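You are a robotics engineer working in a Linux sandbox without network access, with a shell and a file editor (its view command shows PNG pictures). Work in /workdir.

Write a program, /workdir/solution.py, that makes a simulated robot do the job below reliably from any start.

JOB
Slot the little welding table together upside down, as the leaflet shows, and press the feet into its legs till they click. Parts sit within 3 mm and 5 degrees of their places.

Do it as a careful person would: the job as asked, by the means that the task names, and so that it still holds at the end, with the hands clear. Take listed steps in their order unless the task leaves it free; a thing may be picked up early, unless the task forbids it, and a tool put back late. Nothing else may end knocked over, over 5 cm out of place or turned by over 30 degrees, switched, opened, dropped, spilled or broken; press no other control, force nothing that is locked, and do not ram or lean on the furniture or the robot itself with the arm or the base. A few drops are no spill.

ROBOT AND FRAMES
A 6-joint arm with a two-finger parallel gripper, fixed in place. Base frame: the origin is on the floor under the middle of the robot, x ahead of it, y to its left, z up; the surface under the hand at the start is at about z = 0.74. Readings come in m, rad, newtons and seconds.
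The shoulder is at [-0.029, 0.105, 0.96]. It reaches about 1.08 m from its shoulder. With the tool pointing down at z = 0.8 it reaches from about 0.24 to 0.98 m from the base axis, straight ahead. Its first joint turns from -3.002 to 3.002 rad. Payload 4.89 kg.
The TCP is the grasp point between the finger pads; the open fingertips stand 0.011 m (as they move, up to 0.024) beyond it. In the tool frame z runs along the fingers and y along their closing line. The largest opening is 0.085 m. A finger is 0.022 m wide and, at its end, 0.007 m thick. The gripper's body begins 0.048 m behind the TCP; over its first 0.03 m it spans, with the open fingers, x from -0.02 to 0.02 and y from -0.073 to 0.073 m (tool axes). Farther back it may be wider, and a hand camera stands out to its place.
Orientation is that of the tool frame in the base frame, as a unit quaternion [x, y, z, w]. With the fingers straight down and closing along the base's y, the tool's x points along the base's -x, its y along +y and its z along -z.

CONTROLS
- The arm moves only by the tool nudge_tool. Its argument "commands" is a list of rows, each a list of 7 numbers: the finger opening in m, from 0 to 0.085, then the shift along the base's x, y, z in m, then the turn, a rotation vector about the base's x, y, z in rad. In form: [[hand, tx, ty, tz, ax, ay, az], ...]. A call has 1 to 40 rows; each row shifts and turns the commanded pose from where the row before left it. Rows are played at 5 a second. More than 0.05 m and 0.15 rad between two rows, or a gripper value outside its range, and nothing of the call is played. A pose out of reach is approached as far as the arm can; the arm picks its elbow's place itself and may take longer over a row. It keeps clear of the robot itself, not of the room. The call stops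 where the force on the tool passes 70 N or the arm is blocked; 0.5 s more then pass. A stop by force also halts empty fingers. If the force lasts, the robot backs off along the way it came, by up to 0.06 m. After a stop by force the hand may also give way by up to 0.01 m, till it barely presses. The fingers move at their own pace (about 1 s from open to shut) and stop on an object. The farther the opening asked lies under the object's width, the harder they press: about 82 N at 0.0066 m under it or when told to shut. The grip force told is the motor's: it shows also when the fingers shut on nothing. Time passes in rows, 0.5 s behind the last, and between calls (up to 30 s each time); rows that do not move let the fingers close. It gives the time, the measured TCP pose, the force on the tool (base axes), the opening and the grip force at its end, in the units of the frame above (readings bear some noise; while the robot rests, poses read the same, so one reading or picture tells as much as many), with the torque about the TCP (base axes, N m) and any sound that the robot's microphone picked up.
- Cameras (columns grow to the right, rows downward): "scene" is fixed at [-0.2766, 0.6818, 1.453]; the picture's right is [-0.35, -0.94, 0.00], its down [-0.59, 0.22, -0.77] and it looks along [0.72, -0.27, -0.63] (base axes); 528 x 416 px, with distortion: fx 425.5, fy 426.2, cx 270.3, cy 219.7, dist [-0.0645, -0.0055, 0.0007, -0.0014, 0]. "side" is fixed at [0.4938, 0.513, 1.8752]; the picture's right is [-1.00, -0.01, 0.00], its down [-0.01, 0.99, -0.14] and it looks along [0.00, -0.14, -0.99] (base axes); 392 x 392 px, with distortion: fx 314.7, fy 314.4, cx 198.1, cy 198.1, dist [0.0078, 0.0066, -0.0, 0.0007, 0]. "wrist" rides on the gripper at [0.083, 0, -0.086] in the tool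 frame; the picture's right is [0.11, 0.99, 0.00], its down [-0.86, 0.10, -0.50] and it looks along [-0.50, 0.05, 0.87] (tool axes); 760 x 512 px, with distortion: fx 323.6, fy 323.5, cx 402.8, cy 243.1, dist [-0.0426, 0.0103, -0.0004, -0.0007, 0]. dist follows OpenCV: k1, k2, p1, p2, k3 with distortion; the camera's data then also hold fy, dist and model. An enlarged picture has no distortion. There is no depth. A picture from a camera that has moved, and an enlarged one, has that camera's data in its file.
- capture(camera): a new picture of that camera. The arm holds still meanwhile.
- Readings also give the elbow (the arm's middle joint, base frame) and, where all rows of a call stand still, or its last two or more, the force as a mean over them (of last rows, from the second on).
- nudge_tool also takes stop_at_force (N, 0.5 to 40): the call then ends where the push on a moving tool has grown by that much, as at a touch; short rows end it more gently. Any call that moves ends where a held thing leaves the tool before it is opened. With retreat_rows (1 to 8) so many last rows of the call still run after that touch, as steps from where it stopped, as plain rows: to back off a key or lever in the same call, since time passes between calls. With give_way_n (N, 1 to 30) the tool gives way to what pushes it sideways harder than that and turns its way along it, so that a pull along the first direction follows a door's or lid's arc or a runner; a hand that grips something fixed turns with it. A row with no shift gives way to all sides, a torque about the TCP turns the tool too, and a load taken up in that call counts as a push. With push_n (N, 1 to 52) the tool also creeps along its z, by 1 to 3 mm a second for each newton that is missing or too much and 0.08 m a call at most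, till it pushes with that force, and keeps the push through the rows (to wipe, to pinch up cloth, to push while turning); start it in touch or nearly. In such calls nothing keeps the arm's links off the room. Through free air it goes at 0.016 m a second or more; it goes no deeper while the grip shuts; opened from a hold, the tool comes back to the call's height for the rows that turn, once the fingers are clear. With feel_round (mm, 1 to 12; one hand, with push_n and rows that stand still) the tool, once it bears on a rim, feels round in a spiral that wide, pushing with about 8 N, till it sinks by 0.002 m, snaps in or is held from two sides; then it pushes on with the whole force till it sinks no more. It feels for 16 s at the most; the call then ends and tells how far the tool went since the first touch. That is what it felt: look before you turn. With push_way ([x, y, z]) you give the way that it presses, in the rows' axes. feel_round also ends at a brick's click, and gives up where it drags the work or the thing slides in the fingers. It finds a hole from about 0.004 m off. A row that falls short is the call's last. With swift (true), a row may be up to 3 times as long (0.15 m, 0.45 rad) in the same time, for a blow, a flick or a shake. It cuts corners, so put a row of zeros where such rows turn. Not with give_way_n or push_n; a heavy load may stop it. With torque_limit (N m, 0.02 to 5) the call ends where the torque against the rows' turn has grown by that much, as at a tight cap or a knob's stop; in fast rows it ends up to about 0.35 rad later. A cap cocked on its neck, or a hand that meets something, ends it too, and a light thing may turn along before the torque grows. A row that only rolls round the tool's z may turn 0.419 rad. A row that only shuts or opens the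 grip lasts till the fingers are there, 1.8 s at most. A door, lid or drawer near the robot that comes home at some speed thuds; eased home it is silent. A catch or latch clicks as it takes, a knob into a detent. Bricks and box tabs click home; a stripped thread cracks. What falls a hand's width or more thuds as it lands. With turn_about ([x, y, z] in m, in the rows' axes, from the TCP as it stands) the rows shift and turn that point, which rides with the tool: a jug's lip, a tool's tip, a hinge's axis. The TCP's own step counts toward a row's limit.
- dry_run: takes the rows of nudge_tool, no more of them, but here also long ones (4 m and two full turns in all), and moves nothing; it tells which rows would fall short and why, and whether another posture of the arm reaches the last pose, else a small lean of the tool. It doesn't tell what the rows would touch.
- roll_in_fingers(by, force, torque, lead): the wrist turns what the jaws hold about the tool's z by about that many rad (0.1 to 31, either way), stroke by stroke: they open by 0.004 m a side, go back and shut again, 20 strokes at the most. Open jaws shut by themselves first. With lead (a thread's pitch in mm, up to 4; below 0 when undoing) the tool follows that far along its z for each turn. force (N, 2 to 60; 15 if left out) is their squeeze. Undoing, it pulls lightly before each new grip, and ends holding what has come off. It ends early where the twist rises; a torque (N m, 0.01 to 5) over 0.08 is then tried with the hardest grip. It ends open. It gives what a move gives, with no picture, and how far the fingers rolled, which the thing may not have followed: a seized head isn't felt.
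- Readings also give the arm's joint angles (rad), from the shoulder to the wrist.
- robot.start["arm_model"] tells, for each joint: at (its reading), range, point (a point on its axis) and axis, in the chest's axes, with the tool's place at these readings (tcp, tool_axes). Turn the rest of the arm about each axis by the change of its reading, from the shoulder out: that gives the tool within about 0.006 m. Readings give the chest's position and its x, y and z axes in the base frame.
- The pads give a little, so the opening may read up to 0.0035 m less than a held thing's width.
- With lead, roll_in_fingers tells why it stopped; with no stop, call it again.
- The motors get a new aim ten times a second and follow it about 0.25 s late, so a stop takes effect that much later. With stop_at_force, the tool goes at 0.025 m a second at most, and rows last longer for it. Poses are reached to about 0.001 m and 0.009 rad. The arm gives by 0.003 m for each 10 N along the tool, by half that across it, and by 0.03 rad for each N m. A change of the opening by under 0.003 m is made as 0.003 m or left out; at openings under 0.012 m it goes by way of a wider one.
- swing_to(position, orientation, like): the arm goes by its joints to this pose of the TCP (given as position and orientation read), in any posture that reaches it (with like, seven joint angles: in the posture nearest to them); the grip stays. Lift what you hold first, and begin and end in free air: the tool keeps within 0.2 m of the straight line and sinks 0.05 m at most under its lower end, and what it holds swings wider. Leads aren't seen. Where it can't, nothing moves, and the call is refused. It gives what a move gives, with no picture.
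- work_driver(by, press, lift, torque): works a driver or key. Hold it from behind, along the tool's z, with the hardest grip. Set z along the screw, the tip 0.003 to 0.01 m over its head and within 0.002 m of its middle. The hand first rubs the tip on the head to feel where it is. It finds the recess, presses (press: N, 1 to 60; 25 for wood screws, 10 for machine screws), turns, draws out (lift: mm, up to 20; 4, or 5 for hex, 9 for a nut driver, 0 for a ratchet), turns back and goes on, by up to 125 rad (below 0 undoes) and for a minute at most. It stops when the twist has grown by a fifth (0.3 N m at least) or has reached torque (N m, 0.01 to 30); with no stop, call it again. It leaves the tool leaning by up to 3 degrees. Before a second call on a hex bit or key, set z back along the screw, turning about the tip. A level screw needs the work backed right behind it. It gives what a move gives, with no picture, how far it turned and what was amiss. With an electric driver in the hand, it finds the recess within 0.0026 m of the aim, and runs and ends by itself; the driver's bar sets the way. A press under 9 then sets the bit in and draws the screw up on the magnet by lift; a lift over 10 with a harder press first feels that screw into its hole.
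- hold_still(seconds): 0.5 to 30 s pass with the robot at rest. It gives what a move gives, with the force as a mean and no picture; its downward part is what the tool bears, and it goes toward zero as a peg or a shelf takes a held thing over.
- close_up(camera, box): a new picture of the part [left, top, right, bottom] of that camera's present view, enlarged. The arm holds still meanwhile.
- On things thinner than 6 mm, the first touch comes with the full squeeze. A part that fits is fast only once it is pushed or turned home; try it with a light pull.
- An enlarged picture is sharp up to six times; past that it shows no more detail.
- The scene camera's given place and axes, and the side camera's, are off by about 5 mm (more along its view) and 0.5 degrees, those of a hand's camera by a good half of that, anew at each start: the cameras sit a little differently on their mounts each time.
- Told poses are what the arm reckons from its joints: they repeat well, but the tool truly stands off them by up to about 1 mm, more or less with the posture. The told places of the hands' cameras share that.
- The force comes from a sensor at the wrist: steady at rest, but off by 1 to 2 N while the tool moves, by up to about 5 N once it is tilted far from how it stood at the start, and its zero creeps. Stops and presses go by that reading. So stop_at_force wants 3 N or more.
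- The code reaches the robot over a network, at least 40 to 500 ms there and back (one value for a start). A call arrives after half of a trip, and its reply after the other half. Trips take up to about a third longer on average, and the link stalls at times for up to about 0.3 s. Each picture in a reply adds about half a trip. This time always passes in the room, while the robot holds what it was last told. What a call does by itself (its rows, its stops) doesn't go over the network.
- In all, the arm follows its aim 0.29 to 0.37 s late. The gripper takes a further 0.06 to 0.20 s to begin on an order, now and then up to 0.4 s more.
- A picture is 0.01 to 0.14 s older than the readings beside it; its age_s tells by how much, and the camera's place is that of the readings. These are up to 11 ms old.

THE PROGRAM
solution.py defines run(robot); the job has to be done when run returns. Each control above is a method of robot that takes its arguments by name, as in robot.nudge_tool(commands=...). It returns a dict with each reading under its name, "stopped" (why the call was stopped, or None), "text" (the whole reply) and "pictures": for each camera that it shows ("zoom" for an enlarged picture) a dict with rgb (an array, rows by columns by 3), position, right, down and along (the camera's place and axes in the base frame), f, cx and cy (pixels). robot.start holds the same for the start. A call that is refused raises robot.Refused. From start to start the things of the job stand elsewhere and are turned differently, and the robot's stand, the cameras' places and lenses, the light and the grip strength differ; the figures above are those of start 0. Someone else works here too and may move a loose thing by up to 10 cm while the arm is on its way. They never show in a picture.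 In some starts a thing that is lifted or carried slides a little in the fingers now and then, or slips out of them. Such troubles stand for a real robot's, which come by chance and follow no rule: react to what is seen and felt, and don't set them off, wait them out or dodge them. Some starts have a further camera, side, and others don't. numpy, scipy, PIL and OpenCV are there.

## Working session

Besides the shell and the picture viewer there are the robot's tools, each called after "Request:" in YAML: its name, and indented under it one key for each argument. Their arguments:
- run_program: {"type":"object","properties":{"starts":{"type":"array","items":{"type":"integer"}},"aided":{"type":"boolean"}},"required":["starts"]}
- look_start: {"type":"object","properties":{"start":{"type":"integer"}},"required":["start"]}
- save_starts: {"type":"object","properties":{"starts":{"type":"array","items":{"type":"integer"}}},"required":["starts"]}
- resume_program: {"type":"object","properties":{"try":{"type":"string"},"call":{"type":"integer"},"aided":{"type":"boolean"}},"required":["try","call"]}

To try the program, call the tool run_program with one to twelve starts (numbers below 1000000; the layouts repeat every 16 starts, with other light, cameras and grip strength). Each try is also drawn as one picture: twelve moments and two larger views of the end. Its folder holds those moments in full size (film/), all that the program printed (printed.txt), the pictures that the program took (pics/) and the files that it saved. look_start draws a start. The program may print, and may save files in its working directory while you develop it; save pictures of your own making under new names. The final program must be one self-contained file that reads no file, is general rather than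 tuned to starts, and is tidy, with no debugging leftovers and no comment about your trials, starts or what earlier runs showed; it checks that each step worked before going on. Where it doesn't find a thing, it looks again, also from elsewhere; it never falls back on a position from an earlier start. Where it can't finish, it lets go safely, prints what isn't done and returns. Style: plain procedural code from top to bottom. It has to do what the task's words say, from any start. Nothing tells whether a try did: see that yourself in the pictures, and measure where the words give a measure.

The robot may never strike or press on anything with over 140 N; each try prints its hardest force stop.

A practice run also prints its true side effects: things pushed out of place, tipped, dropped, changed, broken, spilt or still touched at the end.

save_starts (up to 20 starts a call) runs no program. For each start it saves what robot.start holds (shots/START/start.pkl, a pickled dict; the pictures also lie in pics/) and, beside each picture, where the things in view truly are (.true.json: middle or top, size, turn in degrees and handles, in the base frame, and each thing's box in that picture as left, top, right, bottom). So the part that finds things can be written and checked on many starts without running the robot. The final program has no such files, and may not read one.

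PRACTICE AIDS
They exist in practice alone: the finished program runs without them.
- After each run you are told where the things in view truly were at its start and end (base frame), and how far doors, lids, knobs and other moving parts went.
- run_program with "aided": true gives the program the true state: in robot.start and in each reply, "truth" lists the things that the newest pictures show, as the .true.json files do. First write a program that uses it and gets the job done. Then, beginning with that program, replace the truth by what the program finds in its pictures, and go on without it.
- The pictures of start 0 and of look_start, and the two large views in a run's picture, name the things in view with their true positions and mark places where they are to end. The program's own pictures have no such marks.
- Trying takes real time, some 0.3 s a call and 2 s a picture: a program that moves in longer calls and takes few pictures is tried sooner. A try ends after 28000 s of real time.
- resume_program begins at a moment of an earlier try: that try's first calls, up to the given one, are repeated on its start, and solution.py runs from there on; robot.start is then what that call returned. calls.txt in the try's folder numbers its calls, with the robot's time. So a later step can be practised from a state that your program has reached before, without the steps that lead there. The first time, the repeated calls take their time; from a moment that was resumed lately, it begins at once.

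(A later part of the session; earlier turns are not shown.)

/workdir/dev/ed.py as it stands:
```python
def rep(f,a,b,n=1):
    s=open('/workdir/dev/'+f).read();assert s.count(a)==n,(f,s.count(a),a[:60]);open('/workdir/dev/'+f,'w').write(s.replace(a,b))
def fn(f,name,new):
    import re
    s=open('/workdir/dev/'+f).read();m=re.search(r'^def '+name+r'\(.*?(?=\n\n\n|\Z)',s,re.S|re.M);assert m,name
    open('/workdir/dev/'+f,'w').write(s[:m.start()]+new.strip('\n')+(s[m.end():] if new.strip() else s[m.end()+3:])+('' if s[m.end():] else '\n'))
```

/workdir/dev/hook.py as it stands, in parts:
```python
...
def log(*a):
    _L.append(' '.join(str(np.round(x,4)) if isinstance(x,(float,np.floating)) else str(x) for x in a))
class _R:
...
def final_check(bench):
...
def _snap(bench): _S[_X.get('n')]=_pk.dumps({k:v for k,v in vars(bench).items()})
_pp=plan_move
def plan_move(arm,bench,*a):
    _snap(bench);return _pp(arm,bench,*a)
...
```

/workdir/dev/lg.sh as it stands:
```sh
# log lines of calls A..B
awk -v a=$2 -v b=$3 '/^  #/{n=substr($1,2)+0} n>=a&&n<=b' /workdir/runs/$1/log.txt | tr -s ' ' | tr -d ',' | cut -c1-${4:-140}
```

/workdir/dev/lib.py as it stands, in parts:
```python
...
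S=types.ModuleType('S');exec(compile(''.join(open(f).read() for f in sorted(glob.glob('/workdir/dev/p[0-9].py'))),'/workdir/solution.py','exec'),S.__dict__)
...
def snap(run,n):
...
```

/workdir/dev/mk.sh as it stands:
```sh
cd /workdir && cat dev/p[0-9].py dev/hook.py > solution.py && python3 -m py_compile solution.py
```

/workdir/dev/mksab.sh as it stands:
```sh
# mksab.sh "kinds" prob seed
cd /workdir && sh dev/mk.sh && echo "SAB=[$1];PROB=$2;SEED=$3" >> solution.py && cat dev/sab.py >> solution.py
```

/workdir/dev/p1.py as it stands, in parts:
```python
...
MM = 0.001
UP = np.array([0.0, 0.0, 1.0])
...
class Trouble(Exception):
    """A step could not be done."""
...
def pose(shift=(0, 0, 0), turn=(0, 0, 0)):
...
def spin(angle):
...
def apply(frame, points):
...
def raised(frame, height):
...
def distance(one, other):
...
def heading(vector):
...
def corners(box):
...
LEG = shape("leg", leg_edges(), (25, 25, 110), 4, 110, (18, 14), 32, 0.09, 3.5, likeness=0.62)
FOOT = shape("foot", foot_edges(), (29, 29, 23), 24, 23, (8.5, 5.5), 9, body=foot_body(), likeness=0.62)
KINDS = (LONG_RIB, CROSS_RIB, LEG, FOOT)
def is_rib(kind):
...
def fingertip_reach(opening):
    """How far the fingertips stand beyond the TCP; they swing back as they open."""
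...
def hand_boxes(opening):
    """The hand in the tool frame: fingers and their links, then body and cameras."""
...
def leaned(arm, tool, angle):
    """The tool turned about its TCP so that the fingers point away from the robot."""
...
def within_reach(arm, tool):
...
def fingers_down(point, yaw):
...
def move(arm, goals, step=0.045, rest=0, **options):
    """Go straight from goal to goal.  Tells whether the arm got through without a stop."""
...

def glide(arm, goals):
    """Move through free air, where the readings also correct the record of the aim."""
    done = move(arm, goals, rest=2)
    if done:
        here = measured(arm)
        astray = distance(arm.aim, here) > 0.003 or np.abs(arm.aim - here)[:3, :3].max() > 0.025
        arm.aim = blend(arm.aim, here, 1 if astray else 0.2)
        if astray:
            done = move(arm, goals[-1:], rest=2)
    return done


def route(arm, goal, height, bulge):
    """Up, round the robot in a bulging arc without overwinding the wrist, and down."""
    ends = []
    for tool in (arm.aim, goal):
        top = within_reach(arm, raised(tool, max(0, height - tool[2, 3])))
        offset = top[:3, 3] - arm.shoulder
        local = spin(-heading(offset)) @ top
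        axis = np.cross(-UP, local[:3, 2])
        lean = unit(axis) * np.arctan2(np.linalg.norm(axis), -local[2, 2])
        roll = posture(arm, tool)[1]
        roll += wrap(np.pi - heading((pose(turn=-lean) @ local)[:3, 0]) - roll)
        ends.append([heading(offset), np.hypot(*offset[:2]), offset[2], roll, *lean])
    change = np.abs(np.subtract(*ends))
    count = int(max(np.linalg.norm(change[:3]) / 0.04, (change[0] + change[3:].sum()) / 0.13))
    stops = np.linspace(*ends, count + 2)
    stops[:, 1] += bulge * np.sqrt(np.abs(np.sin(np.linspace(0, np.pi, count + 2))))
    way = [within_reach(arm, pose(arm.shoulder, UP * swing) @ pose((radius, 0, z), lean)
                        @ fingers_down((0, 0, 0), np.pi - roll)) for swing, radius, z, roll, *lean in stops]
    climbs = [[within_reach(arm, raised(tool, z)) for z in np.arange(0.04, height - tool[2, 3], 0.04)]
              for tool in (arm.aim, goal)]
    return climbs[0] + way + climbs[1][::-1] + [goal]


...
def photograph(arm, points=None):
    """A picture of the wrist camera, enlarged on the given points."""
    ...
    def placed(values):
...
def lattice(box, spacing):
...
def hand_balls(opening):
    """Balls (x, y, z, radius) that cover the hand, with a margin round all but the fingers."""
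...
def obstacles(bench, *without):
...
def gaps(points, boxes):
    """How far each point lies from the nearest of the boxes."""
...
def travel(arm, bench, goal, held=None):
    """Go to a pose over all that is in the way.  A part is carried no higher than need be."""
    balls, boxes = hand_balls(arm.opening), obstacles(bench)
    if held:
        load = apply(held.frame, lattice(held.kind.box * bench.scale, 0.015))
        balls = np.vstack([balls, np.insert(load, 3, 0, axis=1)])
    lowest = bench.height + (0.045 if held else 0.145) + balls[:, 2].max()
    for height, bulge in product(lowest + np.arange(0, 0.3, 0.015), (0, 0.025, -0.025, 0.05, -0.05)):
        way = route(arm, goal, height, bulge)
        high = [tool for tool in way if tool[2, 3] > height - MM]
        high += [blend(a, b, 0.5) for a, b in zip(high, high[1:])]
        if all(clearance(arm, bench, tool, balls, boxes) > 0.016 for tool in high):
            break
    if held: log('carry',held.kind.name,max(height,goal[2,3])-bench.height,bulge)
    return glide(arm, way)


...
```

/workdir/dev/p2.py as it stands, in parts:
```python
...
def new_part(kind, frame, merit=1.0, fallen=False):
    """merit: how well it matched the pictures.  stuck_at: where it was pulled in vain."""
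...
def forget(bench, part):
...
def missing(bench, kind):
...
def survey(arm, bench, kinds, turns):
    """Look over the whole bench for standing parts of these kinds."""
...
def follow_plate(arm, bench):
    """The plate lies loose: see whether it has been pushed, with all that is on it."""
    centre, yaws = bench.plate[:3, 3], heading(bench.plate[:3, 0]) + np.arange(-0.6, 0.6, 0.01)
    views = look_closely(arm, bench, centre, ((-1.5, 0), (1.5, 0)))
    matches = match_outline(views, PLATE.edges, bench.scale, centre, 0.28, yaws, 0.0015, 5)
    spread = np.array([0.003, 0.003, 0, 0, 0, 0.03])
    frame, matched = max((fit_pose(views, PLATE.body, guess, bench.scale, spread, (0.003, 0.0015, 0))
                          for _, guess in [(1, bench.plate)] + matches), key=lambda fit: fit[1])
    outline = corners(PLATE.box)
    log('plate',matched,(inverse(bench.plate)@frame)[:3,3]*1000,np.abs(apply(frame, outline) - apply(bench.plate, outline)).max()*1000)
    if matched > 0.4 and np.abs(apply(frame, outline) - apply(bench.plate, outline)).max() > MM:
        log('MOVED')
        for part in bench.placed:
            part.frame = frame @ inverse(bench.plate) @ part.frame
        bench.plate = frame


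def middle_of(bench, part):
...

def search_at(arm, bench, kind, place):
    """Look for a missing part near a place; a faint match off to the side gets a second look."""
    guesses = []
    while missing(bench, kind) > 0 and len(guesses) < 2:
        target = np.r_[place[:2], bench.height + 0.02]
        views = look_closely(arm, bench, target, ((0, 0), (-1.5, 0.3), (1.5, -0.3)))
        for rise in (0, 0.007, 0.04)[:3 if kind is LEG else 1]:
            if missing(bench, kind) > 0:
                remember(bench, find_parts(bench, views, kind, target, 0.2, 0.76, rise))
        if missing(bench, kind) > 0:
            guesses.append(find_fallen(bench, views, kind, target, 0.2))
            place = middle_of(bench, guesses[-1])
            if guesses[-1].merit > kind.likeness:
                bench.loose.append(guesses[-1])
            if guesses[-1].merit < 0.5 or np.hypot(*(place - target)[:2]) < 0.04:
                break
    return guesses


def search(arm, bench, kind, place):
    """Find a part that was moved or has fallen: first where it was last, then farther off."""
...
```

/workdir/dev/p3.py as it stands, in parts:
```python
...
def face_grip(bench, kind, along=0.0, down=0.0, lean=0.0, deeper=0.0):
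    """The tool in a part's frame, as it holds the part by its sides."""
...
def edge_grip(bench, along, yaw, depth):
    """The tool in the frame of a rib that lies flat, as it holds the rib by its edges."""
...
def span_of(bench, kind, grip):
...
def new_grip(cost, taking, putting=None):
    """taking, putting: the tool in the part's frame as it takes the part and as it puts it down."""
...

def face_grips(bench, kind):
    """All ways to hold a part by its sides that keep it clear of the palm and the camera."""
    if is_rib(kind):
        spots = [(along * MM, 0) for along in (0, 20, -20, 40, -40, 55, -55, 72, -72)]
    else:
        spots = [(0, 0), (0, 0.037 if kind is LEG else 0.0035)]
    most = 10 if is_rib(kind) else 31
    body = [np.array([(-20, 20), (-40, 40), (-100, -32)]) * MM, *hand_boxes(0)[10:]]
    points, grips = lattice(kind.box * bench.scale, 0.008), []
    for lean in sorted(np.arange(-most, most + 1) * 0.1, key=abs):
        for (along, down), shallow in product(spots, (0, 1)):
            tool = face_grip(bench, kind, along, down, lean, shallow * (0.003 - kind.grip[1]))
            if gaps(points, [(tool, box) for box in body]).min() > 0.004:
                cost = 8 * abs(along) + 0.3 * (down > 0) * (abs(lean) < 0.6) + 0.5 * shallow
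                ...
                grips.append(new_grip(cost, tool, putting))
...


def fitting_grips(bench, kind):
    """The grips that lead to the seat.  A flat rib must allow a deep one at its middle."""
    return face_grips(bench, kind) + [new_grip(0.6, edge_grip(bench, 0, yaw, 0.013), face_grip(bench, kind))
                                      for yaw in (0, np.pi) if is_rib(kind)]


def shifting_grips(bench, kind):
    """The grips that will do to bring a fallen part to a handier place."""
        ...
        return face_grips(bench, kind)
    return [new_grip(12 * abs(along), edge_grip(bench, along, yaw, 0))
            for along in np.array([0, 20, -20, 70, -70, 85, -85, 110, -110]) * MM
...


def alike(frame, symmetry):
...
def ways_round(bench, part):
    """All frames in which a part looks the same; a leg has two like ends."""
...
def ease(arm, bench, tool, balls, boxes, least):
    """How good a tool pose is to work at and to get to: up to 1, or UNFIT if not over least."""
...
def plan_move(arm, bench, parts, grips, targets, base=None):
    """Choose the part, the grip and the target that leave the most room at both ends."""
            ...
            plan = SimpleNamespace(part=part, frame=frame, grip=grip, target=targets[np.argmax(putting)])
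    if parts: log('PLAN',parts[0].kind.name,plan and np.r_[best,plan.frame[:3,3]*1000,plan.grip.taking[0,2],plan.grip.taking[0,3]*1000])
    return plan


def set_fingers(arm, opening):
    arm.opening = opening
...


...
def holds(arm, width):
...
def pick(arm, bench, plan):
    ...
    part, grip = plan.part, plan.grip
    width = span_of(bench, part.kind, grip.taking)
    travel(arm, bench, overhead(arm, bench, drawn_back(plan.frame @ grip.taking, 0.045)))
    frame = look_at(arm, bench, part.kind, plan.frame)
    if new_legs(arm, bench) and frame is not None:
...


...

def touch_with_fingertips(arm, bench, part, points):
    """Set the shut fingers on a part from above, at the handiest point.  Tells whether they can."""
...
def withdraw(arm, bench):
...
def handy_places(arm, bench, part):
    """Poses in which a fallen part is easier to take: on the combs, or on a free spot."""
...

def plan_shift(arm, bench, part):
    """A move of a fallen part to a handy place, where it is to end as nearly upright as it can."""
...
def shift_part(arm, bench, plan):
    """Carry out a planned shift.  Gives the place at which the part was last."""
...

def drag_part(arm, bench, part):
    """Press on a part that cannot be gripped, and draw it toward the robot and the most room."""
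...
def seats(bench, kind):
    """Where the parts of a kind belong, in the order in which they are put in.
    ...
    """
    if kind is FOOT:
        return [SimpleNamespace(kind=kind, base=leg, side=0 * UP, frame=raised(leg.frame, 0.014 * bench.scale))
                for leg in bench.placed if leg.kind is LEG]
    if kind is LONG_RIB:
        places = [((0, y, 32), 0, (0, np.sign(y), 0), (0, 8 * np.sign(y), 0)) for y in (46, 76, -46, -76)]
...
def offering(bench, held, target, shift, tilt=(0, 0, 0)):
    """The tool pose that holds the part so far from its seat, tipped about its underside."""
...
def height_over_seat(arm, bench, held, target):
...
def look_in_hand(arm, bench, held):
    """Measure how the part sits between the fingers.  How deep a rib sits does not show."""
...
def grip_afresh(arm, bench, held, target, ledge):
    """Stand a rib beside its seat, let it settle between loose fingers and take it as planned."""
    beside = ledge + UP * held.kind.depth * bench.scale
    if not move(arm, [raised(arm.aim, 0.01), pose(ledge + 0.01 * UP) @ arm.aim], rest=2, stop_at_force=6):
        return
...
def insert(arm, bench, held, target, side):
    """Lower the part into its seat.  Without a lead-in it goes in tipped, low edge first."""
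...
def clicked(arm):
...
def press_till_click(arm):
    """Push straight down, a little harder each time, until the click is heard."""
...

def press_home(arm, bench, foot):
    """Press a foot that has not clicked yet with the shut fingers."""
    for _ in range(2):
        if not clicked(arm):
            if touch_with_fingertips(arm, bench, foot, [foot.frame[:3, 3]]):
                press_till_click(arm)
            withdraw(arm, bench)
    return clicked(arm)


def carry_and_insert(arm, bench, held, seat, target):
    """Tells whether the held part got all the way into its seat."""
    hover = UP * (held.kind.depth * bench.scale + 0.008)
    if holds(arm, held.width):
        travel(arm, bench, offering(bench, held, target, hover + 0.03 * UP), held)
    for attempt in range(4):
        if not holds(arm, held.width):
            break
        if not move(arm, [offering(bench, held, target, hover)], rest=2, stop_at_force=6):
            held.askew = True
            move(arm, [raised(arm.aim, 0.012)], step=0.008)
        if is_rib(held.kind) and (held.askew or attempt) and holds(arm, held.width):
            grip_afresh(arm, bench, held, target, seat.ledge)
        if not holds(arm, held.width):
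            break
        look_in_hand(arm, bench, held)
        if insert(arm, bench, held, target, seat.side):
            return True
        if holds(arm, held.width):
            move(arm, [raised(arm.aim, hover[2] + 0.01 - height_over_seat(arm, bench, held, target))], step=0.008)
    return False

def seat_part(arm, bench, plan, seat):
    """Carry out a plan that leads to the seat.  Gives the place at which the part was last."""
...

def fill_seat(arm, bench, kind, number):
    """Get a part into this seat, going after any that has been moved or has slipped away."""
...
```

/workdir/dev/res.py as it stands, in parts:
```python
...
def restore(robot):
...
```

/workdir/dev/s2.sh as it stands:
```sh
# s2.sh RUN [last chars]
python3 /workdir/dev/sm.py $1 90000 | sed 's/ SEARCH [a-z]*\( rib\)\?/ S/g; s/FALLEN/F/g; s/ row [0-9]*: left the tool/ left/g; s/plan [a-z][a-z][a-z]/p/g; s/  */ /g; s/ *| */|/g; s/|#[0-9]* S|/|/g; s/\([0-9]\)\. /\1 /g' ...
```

View /workdir/dev/foot.png

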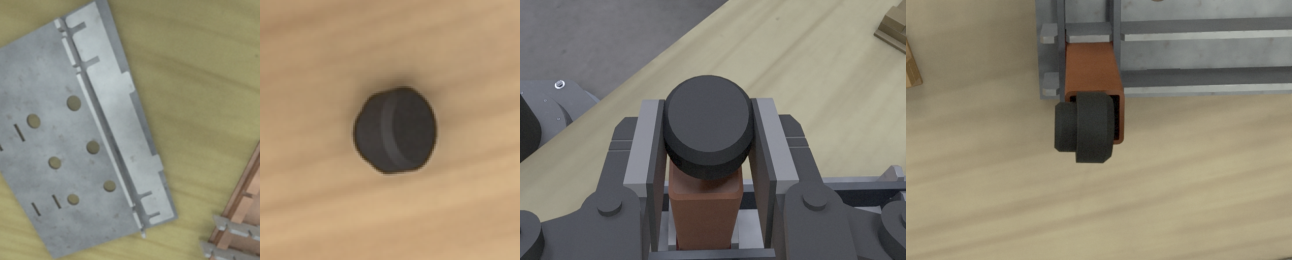

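```bash
cd /workdir; sh dev/lg.sh 023_start109 134 149 105 | grep -v "picture\|^carry" | cut -c1-105 | tail -17; sh dev/lg.sh 023_start109 585 640 100 | grep -E "^(PLAN|FALL)" | head -8; cd dev; cat > t16.py <<'E'
"""where natural drops happened"""
from lib import *
import re
num=lambda l:[float(x) for x in re.findall(r'-?\d+\.?\d*',l)];seen=set()
for d in sorted(glob.glob('/workdir/runs/01[1-9]*')+glob.glob('/workdir/runs/02*')):
    if not os.path.exists(d+'/log.txt'): continue
    L=open(d+'/log.txt').read().split('\n');kind='';prev=None
    for l in L:
        if l.startswith('PLAN'): kind=l[5:8]
        if l.startswith('calib'): pl=np.array(num(l)[2:4])/1000
        if l.startswith('  #') and 'picture' not in l:
            v=num(l)
            if 'left the tool' in l and (k:=(d.split('start')[1],round(v[3],1),round(v[4],1))) not in seen:
                seen.add(k);print(kind,re.search(r'row (\d+)',l)[1]+'/%d'%v[2],'%.0fcm'%(100*np.hypot(*(v[3:5]-pl))),end=' | ')
E
python3 t16.py
```

```text
look 0.875 [ 0.05 -0.06 0.21]
 #136 411.2 3 [0.1837 0.642 0.9147] [-0.4 1.0 -0.1] [-0.14 -0.06 0.02] 0.0437 0.0 
 #137 412.9 5 [0.183 0.6415 0.8242] [-0.3 0.3 -0.1] [-0.05 -0.06 0.02] 0.0437 0.1 
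 #138 418.7 26 [0.1838 0.642 0.7733] [-0.2 0.1 1.8] [-0.01 -0.08 0.0] 0.0437 0.1 
EDGE -5.9998
 #139 420.0 3 [0.1838 0.6421 0.7752] [-0.4 0.2 0.3] [-0.05 -0.07 0.01] 0.0437 0.1 
 #140 421.8 3 [0.1837 0.6421 0.7752] [-1.2 -0.2 0.5] [-0.16 -0.1 -0.04] 0.0329 41.6 
 #141 424.1 8 [0.1837 0.6413 0.8152] [-0.2 0.3 -3.5] [-0.05 -0.05 0.01] 0.0329 41.5 
 #142 430.5 28 [0.4576 0.4761 0.8829] [-1.1 0.4 -3.0] [-0.07 -0.16 0.01] 0.0329 41.2 
 #143 435.7 23 [0.4584 0.4759 1.163] [4.0 3.4 -1.1] [-0.12 -0.05 0.02] 0.0329 41.4 
 #144 437.2 3 [0.4584 0.4759 1.1625] [3.8 3.4 -1.0] [-0.08 -0.06 0.02] 0.0384 1.0 
 #145 439.2 3 [0.4577 0.4766 1.1627] [3.9 3.6 2.1] [-0.1 -0.05 0.0] 0.0036 45.6 
TIPPED 0.0036
 #146 443.9 16 [0.4579 0.4766 1.1635] [-0.4 0.1 0.0] [-0.02 -0.08 0.0] 0.0036 46.2 
 #147 447.1 13 [0.447 0.4598 0.8021] [-0.6 0.2 0.3] [-0.03 -0.1 0.02] 0.0036 45.7 
 #148 449.1 3 [0.4474 0.4601 0.7765] [-0.4 0.3 0.0] [-0.09 -0.07 0.01] 0.0036 45.6 stopped in row 2: the 
 #149 450.1 2 [0.4472 0.4598 0.7876] [-0.5 0.6 -0.4] [-0.09 -0.09 0.01] 0.0036 45.9 {'stops so far': '1 t
FALLEN 0.8468 [-0.8 -0.4 -0. 90. ]
PLAN foot None
PLAN foot None
PLAN foot [ 1.88 340.14 386.83 758.25 1. -17.98]
FALLEN 0.862 [ 0.4 -0.2 0.7 90. ]
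PLAN foot None
PLAN foot None
PLAN foot [ 1.94 323.06 382.64 758.96 1. -17.98]
lon 5/5 32cm | lon 6/34 29cm | cro 4/4 31cm | lon 5/5 31cm | cro 4/4 11cm | cro 5/5 24cm | leg 8/21 18cm | lon 9/10 28cm | lon 5/33 30cm | lon 4/29 31cm | leg 8/19 23cm | lon 6/29 27cm | lon 10/31 20cm | lon 5/27 31cm | leg 7/40 28cm | cro 11/13 11cm | leg 8/13 16cm | foo 33/40 37cm | foo 10/23 19cm | lon 12/18 28cm | lon 5/7 31cm | lon 5/19 30cm | lon 5/18 15cm | cro 6/14 22cm | foo 7/23 38cm | 
```

```bash
cd /workdir/dev; python3 - <<'E'
from ed import *
rep('p1.py','''    stops = np.linspace(*ends, count + 2)
    stops[:, 1] += bulge * np.sqrt(np.abs(np.sin(np.linspace(0, np.pi, count + 2))))
''','''    stops, share = np.linspace(*ends, count + 2), np.linspace(0, 1, count + 2)
    stops[:, 1] += 2 * bulge * np.sqrt(share * (1 - share))
    stops[:, 2] += (share ** 2 - share) * max(0, ends[1][2] - ends[0][2])
''')
rep('p1.py','''def glide(arm, goals):''','def glide(arm, goals, step=0.045):')
rep('p1.py','done = move(arm, goals, rest=2)','done = move(arm, goals, step, rest=2)')
rep('p1.py','return glide(arm, way)','return glide(arm, way, 0.022 if held else 0.045)')
rep('p1.py','A part is carried no higher than need be.','A part is carried low and gently.')
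rep('p2.py','def search_at(arm, bench, kind, place):','def search_at(arm, bench, kind, place, level=0.02):')
rep('p2.py','target = np.r_[place[:2], bench.height + 0.02]','target = np.r_[place[:2], bench.height + level]')
rep('p2.py','''    if missing(bench, kind) > 0:
        log('WIDER')''','''    if kind is FOOT:
        guesses += search_at(arm, bench, kind, bench.plate[:3, 3], LEG.top * bench.scale + 0.01)
    if missing(bench, kind) > 0:
        log('WIDER')''')
rep('p3.py','''def face_grips(bench, kind):
    """All ways to hold a part by its sides that keep it clear of the palm and the camera."""
    if is_rib(kind):
        spots = [(along * MM, 0) for along in (0, 20, -20, 40, -40, 55, -55, 72, -72)]
    else:
        spots = [(0, 0), (0, 0.037 if kind is LEG else 0.0035)]
''','''def face_grips(bench, kind, downs):
    """All ways to hold a part by its sides that keep it clear of the palm and the camera."""
    alongs = np.array([0, 20, -20, 40, -40, 55, -55, 72, -72] if is_rib(kind) else [0]) * MM
''')
rep('p3.py','for (along, down), shallow in product(spots, (0, 1)):','for along, down, shallow in product(alongs, downs, (0, 1)):')
rep('p3.py','''    return face_grips(bench, kind) + [new_grip(0.6, edge_grip(bench, 0, yaw, 0.013), face_grip(bench, kind))
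                                      for yaw in (0, np.pi) if is_rib(kind)]''','''    return face_grips(bench, kind, (0, 0.037) if kind is LEG else (0,)) + [
        new_grip(0.6, edge_grip(bench, 0, yaw, 0.013), face_grip(bench, kind))
        for yaw in (0, np.pi) if is_rib(kind)]''')
rep('p3.py','        return face_grips(bench, kind)\n','        return face_grips(bench, kind, (0, 0.037 if kind is LEG else 0.0035))\n')
rep('p3.py','''def set_fingers(''','''def plan_seating(arm, bench, parts, seat):
    targets = alike(seat.frame, min(seat.kind.symmetry, 4))
    return plan_move(arm, bench, parts, fitting_grips(bench, seat.kind), targets, seat.base)


def set_fingers(''')
fn('p3.py','touch_with_fingertips','''
def fingertips_at(arm, bench, part, point, yaws, shift=0 * UP):
    """The handiest tool pose with the shut fingertips at a point and room to shift, or None."""
    best, chosen, boxes = -5, None, obstacles(bench, part)
    for yaw, lean in product(yaws, (0, 0.4)):
        tool = within_reach(arm, leaned(arm, fingers_down(point + 0.07 * UP, yaw), lean))
        lowest = apply(tool, corners(hand_boxes(0)[0]))[:, 2].min() - 0.007 * max(tool[2, 1], 0)
        tool = pose(point - np.r_[apply(tool, UP * fingertip_reach(0))[:2], lowest]) @ tool
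        merit = min(ease(arm, bench, pose(shift * share) @ tool, hand_balls(0), boxes, -5)
                    for share in np.linspace(0, 1, 5))
        if merit > best:
            best, chosen = merit, tool
    return chosen


def lower_fingertips(arm, bench, tool, beyond):
    """Bring the shut fingers down to a pose and beyond it.  Tells whether they met something."""
    set_fingers(arm, 0)
    return not (travel(arm, bench, raised(tool, 0.03))
                and move(arm, [raised(tool, -beyond)], step=0.002, stop_at_force=6))
''')
fn('p3.py','plan_shift','''
def imagined(bench, part, frame):
    """The bench, and a list of just this part, as they would be with the part at a frame."""
    moved = [new_part(part.kind, frame)]
    loose = [other for other in bench.loose if other is not part] + moved
    return SimpleNamespace(**{**vars(bench), "loose": loose}), moved


def plan_shift(arm, bench, part, seat):
    """A move of a fallen part to a handy place: best upright, else so that it can be seated."""
    places, grips = handy_places(arm, bench, part), shifting_grips(bench, part.kind)
    useful = [place for place in places if plan_seating(arm, *imagined(bench, part, place), seat)]
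    for targets in ([place for place in useful if place[2, 2] > 0.9], useful, places):
        if plan := plan_move(arm, bench, [part], grips, targets):
            return plan
    return None
''')
fn('p3.py','drag_part','''
def plan_push(arm, bench, part):
    """A tool pose behind a part and a shift that leave it free to be gripped, or freer; or None."""
    place, boxes, box = middle_of(bench, part), obstacles(bench, part), part.kind.box * bench.scale
    points, grips = apply(part.frame, lattice(box, 0.006)), shifting_grips(bench, part.kind)
    known = cv2.convexHull(np.float32([spot[:2] for spot in bench.spots + [place]]))
    axis, pushes = part.frame[:3, 0 if is_rib(part.kind) else 2], []
    for facing, length in product(alike(spin(heading(axis)), 4), (0.025, 0.06)):
        way = facing[:3, 0]
        rear = points[points @ way < (points @ way).min() + 0.003].mean(0)
        rear[2] = max(rear[2] - part.kind.width / 4 + MM, bench.height + 0.0015)
        yaws = heading(way) + np.array([-0.5, 0.5]) * np.pi
        tool = fingertips_at(arm, bench, part, rear - 0.016 * way, yaws, way * (length + 0.009))
        if tool is not None and cv2.pointPolygonTest(known, (place + way * length)[:2], True) > -0.03:
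            after, moved = imagined(bench, part, pose(way * length) @ part.frame)
            free = plan_move(arm, after, moved, grips, ways_round(after, moved[0]))
            room = gaps(points + way * length + 0.004 * UP, boxes)
            merit = (3 - free.grip.cost if free else 0) + 3 * (room.min() > 0) + 10 * np.minimum(room, 0.03).mean()
            pushes.append((merit, tool, way * (length + 0.009)))
    return max(pushes, key=lambda push: push[0])[1:] if pushes else None


def push_part(arm, bench, part, tool, shift):
    """Push a part along with the shut fingers.  Gives the place to which it should have gone."""
    log('PUSH',shift*1000)
    if lower_fingertips(arm, bench, tool, 0):
        move(arm, [raised(arm.aim, 0.0015)])
    if distance(arm.aim, tool) < 0.01:
        move(arm, [pose(shift) @ arm.aim], step=0.002, stop_at_force=7)
    withdraw(arm, bench)
    forget(bench, part)
    return middle_of(bench, part) + shift
''')
fn('p3.py','press_home','''
def press_home(arm, bench, foot):
    """Press a foot that has not clicked yet with the shut fingers."""
    tool = fingertips_at(arm, bench, foot, foot.frame[:3, 3], np.arange(8) * np.pi / 4)
    for _ in range(2):
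        if tool is not None and not clicked(arm):
            if lower_fingertips(arm, bench, tool, 0.01) and distance(arm.aim, tool) < 0.01:
                press_till_click(arm)
            withdraw(arm, bench)
    return clicked(arm)
''')
fn('p3.py','carry_and_insert','''
def carry_and_insert(arm, bench, held, seat, target):
    """Tells whether the held part got all the way into its seat.  Later tries aim a little aside."""
    hover = UP * (held.kind.depth * bench.scale + 0.008)
    if holds(arm, held.width) and not travel(arm, bench, offering(bench, held, target, hover + 0.03 * UP), held):
        return False
    for attempt, aside in enumerate((0, 0, 0.0013, -0.0013)):
        if is_rib(held.kind) and (held.askew or attempt) and holds(arm, held.width):
            grip_afresh(arm, bench, held, target, seat.ledge)
        if not holds(arm, held.width):
            break
        clear = move(arm, [offering(bench, held, target, hover)], step=0.004, rest=2, stop_at_force=6)
        if clear or not is_rib(held.kind):
            look_in_hand(arm, bench, held)
            if insert(arm, bench, held, target @ pose((0, aside, 0)), seat.side):
                return True
        if holds(arm, held.width):
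            rise = hover[2] - height_over_seat(arm, bench, held, target)
            move(arm, [raised(arm.aim, max(rise, 0) + 0.01)], step=0.008)
    return False
''')
rep('p3.py','''    if not move(arm, [raised(arm.aim, 0.01), pose(ledge + 0.01 * UP) @ arm.aim], rest=2, stop_at_force=6):''','''    if not move(arm, [pose(ledge) @ arm.aim], step=0.004, rest=2, stop_at_force=6):''')
fn('p3.py','fill_seat','''
def work_on_seat(arm, bench, seat):
    """Take the next step toward filling a seat.  Gives the place at which the part was last."""
    parts = [part for part in bench.loose if part.kind is seat.kind]
    fallen = sorted((part for part in parts if part.fallen), key=lambda part: distance(part.frame, bench.plate))
    if plan := plan_seating(arm, bench, fallen, seat):
        return seat_part(arm, bench, plan, seat)
    if fallen and (plan := plan_shift(arm, bench, fallen[0], seat)):
        return shift_part(arm, bench, plan)
    in_the_way = fallen and distance(fallen[0].frame, bench.plate) < 0.14
    if not in_the_way and (plan := plan_seating(arm, bench, parts, seat)):
        return seat_part(arm, bench, plan, seat)
    for part in fallen or parts:
        if push := plan_push(arm, bench, part):
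            return push_part(arm, bench, part, *push)
    raise Trouble(f"a {seat.kind.name} " + ("cannot be got at" if parts else "was not found"))


def fill_seat(arm, bench, kind, number):
    """Get a part into this seat, going after any that has been moved or has slipped away."""
    count, arm.heard = len(bench.placed), ""
    for _ in range(12):
        if not any(part.kind is kind for part in bench.loose):
            survey(arm, bench, [kind], 3)
        place = work_on_seat(arm, bench, seats(bench, kind)[number])
        if len(bench.placed) > count:
            return
        follow_plate(arm, bench)
        if missing(bench, kind) > 0:
            search(arm, bench, kind, place)
    raise Trouble(f"a {kind.name} could not be put into its place")
''')
rep('p2.py','.max() > MM:\n        log(\'MOVED\')','.max() > 0.0012:\n        log(\'MOVED\')')
E
cat > x4.py <<'E'
def run(robot):
    arm,bench=restore(robot)
    kind=KINDS[len(bench.placed)//4]
    if missing(bench,kind)>0: search(arm,bench,kind,seats(bench,kind)[len(bench.placed)%4].frame[:3,3])
    fill_seat(arm,bench,kind,len(bench.placed)%4)
    if kind is FOOT: log('HOME',press_home(arm,bench,bench.placed[-1]))
    photograph(arm);final_check(bench)
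E
sed -i 's/k=int(_Z\[.rng.\].integers(0,len(commands)-1))/k=int(_Z["rng"].integers(0,min(len(commands)-1,12)))/' sab.py; grep -c "min(len" sab.py
cd ..; python3 dev/res.py 023_start100 dev/x4.py 183
```

```text
1
```

Request:
resume_program:
  try: "023_start100"
  call: 183
  aided: true

```text
start 100: the program ran to its end; ended at 1451 s after 209 calls; force stops 0; side effects: none; picture: runs/024_start100/film.png
truly, at the start (base frame, m): long rib middle [0.196, 0.73, 0.774], turned -47.0 degrees; cross rib middle [0.596, 0.391, 0.777], turned -47.0 degrees; table leg middle [0.223, 0.927, 0.803], turned -57.0 degrees; long rib middle [0.225, 0.757, 0.774], turned -47.0 degrees; cross rib middle [0.623, 0.362, 0.777], turned -47.0 degrees; table leg middle [0.473, 0.929, 0.803], turned -49.0 degrees; long rib middle [0.254, 0.784, 0.774], turned -47.0 degrees; cross rib middle [0.65, 0.334, 0.777], turned -47.0 degrees; table leg middle [0.335, 0.82, 0.803], turned -51.0 degrees; long rib middle [0.282, 0.811, 0.774], turned -47.0 degrees; cross rib middle [0.677, 0.305, 0.777], turned -47.0 degrees; table leg middle [0.53, 0.745, 0.803], turned -32.0 degrees; rubber foot middle [0.824, 0.341, 0.76], turned -166.0 degrees; rubber foot middle [0.615, 0.455, 0.76], turned 96.0 degrees; rubber foot middle [0.667, 0.602, 0.76], turned -115.0 degrees; rubber foot middle [0.46, 0.381, 0.76], turned -51.0 degrees
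truly, at the end (base frame, m): long rib middle [0.397, 0.559, 0.769], turned -99.0 degrees; cross rib middle [0.596, 0.391, 0.777], turned -47.0 degrees; table leg middle [0.223, 0.927, 0.803], turned -57.0 degrees; long rib middle [0.371, 0.561, 0.759], turned -98.0 degrees; cross rib middle [0.623, 0.362, 0.777], turned -47.0 degrees; table leg middle [0.473, 0.929, 0.803], turned -49.0 degrees; long rib middle [0.254, 0.784, 0.774], turned -47.0 degrees; cross rib middle [0.65, 0.334, 0.777], turned -47.0 degrees; table leg middle [0.335, 0.82, 0.803], turned -51.0 degrees; long rib middle [0.282, 0.811, 0.774], turned -47.0 degrees; cross rib middle [0.677, 0.305, 0.777], turned -47.0 degrees; table leg middle [0.53, 0.745, 0.803], turned -32.0 degrees; rubber foot middle [0.824, 0.341, 0.76], turned -166.0 degrees; rubber foot middle [0.615, 0.455, 0.76], turned 96.0 degrees; rubber foot middle [0.667, 0.602, 0.76], turned -115.0 degrees; rubber foot middle [0.46, 0.381, 0.76], turned -51.0 degrees
n_path>.Trouble: a long rib could not be put into its place
```

```bash
cd /workdir; sh dev/s2.sh 024 900
```

```text
024_start100 plans 156 grip 31.9 clicks 0|....0 108|#122 p -0.01 0.0 83|#122 p 0.25 0.0 -108|#122 p 0.93 0.0 -83|#122 p 0.91 0.0 0|#122 PUSH -9.23 -68.38 0.|#139 F 0.91 0.6 -0.2 0.4 90.|#139 p 0.78 0.0 0|#139 p 0.78 0.0 0|#139 p 0.12 0.0 -108|#139 p 0.93 0.0 -83|#139 p 0.85 0.0 0|#139 p -0.24 0.0 108|#139 p 0.01 0.0 83|#139 PUSH -9.23 -68.38 0.|#157 F 0.90 -0.5 0.2 0.4 90.|#157 p 0.78 0.0 0|#157 p 0.78 0.0 0|#157 p -0.27 0.0 108|#157 p 0.03 0.0 83|#157 p 0.15 0.0 -108|#157 p 0.93 0.0 -83|#157 p 0.86 0.0 0|#157 PUSH -9.25 -68.38 0.|#174 F 0.91 0.8 0.3 0.4 90.|#174 p 0.78 0.0 0|#174 p 0.78 0.0 0|#174 p 0.37 0.0 -108|#174 p 0.93 0.0 -83|#174 p 0.93 0.0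 0|#174 p -0.24 0.0 108|#174 p -0.07 0.0 83|#174 PUSH -9.23 -68.38 0.|#192 F 0.90 -0.7 0.2 0.3 90.|#192 p 0.78 0.0 0|#192 p 0.78 0.0 0|#192 p -0.29 0.0 108|#192 p -0.02 0.0 83|#192 p 0.14 0.0 -108|#192 p 0.93 0.0 -83|#192 p 0.84 0.0 0|#192 PUSH -9.25 -68.38 0.|#209 F 0.89 -0.6 0.2 0.2 90 
```

```bash
cd /workdir; sh dev/lg.sh 024_start100 123 128 110 | grep -v "picture\|PLAN"; cd dev; python3 - <<'E'
from lib import *
arm,b,v=snap('023_start100',183);print(b.plate[2,3],b.height,S.fingertip_reach(0),S.middle_of(b,b.loose[-1])*1000)
E
```

```text
 #123 1100.8 3 [0.4179 0.5476 1.0033] [-0.2 0.0 0.2] [0.03 -0.04 0.05] 0.0 30.3 
 #124 1103.9 12 [0.388 0.6921 0.8147] [-0.5 0.2 -0.4] [-0.03 -0.08 0.03] 0.0 30.5 
 #125 1107.8 16 [0.388 0.6921 0.7839] [-0.2 0.3 0.2] [-0.05 -0.05 0.03] 0.0 30.3 
 #126 1115.5 35 [0.3777 0.6221 0.7847] [-0.2 0.5 -0.5] [-0.09 -0.04 0.03] 0.0 30.1 
 #127 1116.8 3 [0.3775 0.622 0.8241] [-0.1 0.1 -0.8] [-0.03 -0.05 0.02] 0.0 29.7 
 #128 1118.5 5 [0.3773 0.6218 0.92] [-0.4 -0.3 -1.3] [0.04 -0.07 0.02] 0.0 30.3 
0.7572153150418353 0.7493572530856839 0.024280278266313564 [370.66 561.83 758.84]
```

```bash
cd /workdir/dev; python3 - <<'E'
from ed import *
rep('p3.py','max(rear[2] - part.kind.width / 4 + MM, bench.height + 0.0015)','max(rear[2] - part.kind.width / 6 - MM, bench.height + MM)')
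rep('p3.py','''    if parts: log('PLAN',parts[0].kind.name,plan and np.r_[best,plan.frame[:3,3]*1000,plan.grip.taking[0,2],plan.grip.taking[0,3]*1000])
''','''    if plan: log();plan.best=best
''')
rep('p3.py','''    width = span_of(bench, part.kind, grip.taking)
''','''    width = span_of(bench, part.kind, grip.taking)
    log('PLAN',part.kind.name,np.r_[plan.best,plan.frame[:3,3]*1000,grip.taking[0,2],grip.taking[0,3]*1000])
''')
rep('hook.py','''    _L.append(' '.join''','''    if a: _L.append(' '.join''')
rep('hook.py','''_pp=plan_move
def plan_move(''','''_pp=work_on_seat
def work_on_seat(''')
rep('p3.py','''        merit = min(ease(arm, bench, pose(shift * share) @ tool,''','''        merit = min(ease(arm, bench, pose(shift * share + 0.002 * UP) @ tool,''')
E
cd ..; python3 dev/res.py 023_start100 dev/x4.py 183
```

```text
(no output)
```

Request:
resume_program:
  try: "023_start100"
  call: 183
  aided: true

```text
start 100: the program ran to its end; ended at 894 s after 105 calls; force stops 0; side effects: none; picture: runs/025_start100/film.png
truly, at the start (base frame, m): long rib middle [0.196, 0.73, 0.774], turned -47.0 degrees; cross rib middle [0.596, 0.391, 0.777], turned -47.0 degrees; table leg middle [0.223, 0.927, 0.803], turned -57.0 degrees; long rib middle [0.225, 0.757, 0.774], turned -47.0 degrees; cross rib middle [0.623, 0.362, 0.777], turned -47.0 degrees; table leg middle [0.473, 0.929, 0.803], turned -49.0 degrees; long rib middle [0.254, 0.784, 0.774], turned -47.0 degrees; cross rib middle [0.65, 0.334, 0.777], turned -47.0 degrees; table leg middle [0.335, 0.82, 0.803], turned -51.0 degrees; long rib middle [0.282, 0.811, 0.774], turned -47.0 degrees; cross rib middle [0.677, 0.305, 0.777], turned -47.0 degrees; table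 leg middle [0.53, 0.745, 0.803], turned -32.0 degrees; rubber foot middle [0.824, 0.341, 0.76], turned -166.0 degrees; rubber foot middle [0.615, 0.455, 0.76], turned 96.0 degrees; rubber foot middle [0.667, 0.602, 0.76], turned -115.0 degrees; rubber foot middle [0.46, 0.381, 0.76], turned -51.0 degrees
truly, at the end (base frame, m): long rib middle [0.397, 0.559, 0.769], turned -99.0 degrees; cross rib middle [0.596, 0.391, 0.777], turned -47.0 degrees; table leg middle [0.223, 0.927, 0.803], turned -57.0 degrees; long rib middle [0.368, 0.564, 0.769], turned -99.0 degrees; cross rib middle [0.623, 0.362, 0.777], turned -47.0 degrees; table leg middle [0.473, 0.929, 0.803], turned -49.0 degrees; long rib middle [0.254, 0.784, 0.774], turned -47.0 degrees; cross rib middle [0.65, 0.334, 0.777], turned -47.0 degrees; table leg middle [0.335, 0.82, 0.803], turned -51.0 degrees; long rib middle [0.272, 0.817, 0.778], turned -49.0 degrees; cross rib middle [0.677, 0.305, 0.777], turned -47.0 degrees; table leg middle [0.53, 0.745, 0.803], turned -32.0 degrees; rubber foot middle [0.824, 0.341, 0.76], turned -166.0 degrees; rubber foot middle [0.615, 0.455, 0.76], turned 96.0 degrees; rubber foot middle [0.667, 0.602, 0.76], turned -115.0 degrees; rubber foot middle [0.46, 0.381, 0.76], turned -51.0 degrees
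```

```bash
cd /workdir; sh dev/s2.sh 025 700; grep -A5 -m1 PUSH runs/025*/log.txt | cut -c1-100;  python3 dev/res.py 023_start109 dev/x4.py $(awk '/^  #/{n=substr($1,2)+0} /^FALLEN/&&n>600{print n; exit}' runs/023_start109/log.txt | tee /dev/stderr)
```

```text
025_start100 plans 3 grip 38.6 clicks 0|#1 PUSH -9.2 -68.38 0.|#18 F 0.91 0.2 -0.1 0.1 90.|#18 p 0.62 0.0 -108|#24 EDGE -5.99|#28 left|#28 SHIFTED False 0|#43 F 0.89 0.1 -0.3 0.8 78.|#49 EDGE -2.79|#54 SHIFTED True 0|#69 F 0.89 -1 -0.4 -0 90.|#75 EDGE -5.99|#82 TIPPED 0.00|#86 REGRIP 10.74|#105 FINAL 0.3 0.2 0.2 0 
PUSH [ -9.2  -68.38   0.  ]
  #2 579.0 3 [0.4245, 0.6188, 1.0024] [-0.8, -0.3, -0.2] [0.05, -0.11, 0.03] 0.0 27.6  
  #3 581.9 11 [0.3883, 0.6932, 0.8116] [-0.2, 0.3, 0.6] [-0.06, -0.05, 0.01] 0.0 27.4  
  #4 585.6 15 [0.3882, 0.6932, 0.7815] [-0.1, 0.5, -0.3] [-0.08, -0.03, 0.01] 0.0 27.3  
  #5 593.3 35 [0.3781, 0.6233, 0.7817] [-0.1, 1.2, 0.0] [-0.11, -0.03, 0.0] 0.0 27.9  
  #6 594.6 3 [0.378, 0.6234, 0.8218] [0.0, 0.4, -0.9] [-0.07, -0.02, -0.01] 0.0 28.0  610
```

```bash
cd /workdir/dev; python3 - <<'E'
from ed import *
rep('p3.py','new_grip(12 * abs(along), edge','new_grip(200 * along ** 2, edge')
E
cd ..; python3 dev/res.py 023_start109 dev/x4.py 610
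```

```text
(no output)
```

Request:
resume_program:
  try: "023_start109"
  call: 610
  aided: true

```text
start 109: the program ran to its end; ended at 1651 s after 52 calls; force stops 1, the hardest at 70 N; side effects: none; picture: runs/026_start109/film.png
truly, at the start (base frame, m): long rib middle [0.183, 0.64, 0.77], turned -44.0 degrees; cross rib middle [0.597, 0.322, 0.774], turned -44.0 degrees; table leg middle [0.409, 0.785, 0.801], turned -26.0 degrees; long rib middle [0.212, 0.67, 0.77], turned -44.0 degrees; cross rib middle [0.626, 0.293, 0.774], turned -44.0 degrees; table leg middle [0.242, 0.811, 0.801], turned -91.0 degrees; long rib middle [0.241, 0.699, 0.77], turned -44.0 degrees; cross rib middle [0.656, 0.264, 0.774], turned -44.0 degrees; table leg middle [0.34, 0.733, 0.801], turned -48.0 degrees; long rib middle [0.27, 0.728, 0.77], turned -44.0 degrees; cross rib middle [0.685, 0.235, 0.774], turned -44.0 degrees; table leg middle [0.387, 0.691, 0.801], turned -5.0 degrees; rubber foot middle [0.329, 0.393, 0.756], turned -133.0 degrees; rubber foot middle [0.574, 0.606, 0.756], turned 78.0 degrees; rubber foot middle [0.88, 0.285, 0.756], turned -64.0 degrees; rubber foot middle [0.433, 0.257, 0.756], turned -19.0 degrees
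truly, at the end (base frame, m): long rib middle [0.446, 0.459, 0.765], turned 142.0 degrees; cross rib middle [0.413, 0.545, 0.769], turned -38.0 degrees; table leg middle [0.363, 0.504, 0.809], turned -38.0 degrees; long rib middle [0.427, 0.435, 0.765], turned 142.0 degrees; cross rib middle [0.389, 0.564, 0.769], turned -38.0 degrees; table leg middle [0.44, 0.604, 0.809], turned -128.0 degrees; long rib middle [0.504, 0.534, 0.765], turned 142.0 degrees; cross rib middle [0.537, 0.449, 0.769], turned -38.0 degrees; table leg middle [0.588, 0.489, 0.809], turned -38.0 degrees; long rib middle [0.523, 0.559, 0.765], turned 142.0 degrees; cross rib middle [0.562, 0.429, 0.769], turned -38.0 degrees; table leg middle [0.511, 0.39, 0.809], turned 52.0 degrees; rubber foot middle [0.44, 0.604, 0.868], turned -25.0 degrees; rubber foot middle [0.363, 0.504, 0.868], turned 91.0 degrees; rubber foot middle [0.88, 0.285, 0.756], turned -64.0 degrees; rubber foot middle [0.433, 0.257, 0.756], turned -19.0 degrees
```

```bash
cd /workdir; sh dev/s2.sh 026 700; sh dev/mksab.sh "0,1,2,3" 0.2 3
```

```text
026_start109 plans 2 grip 50.4 clicks 1|#11 SHIFTED True 0|#26 F 0.86 -0.1 -0.9 -0 90.|#26 p 0.44 0.89 -16|#51 HOME True|#52 FINAL 0.7 1 0.5 0 
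```

```bash
cd /workdir; sh dev/mksab.sh "0,1,2,3" 0.2 3; tail -3 solution.py | cut -c1-60
```

```text
    arm.robot=W()
    try: return _tr(arm,bench,goal,held)
    finally: arm.robot=R
```

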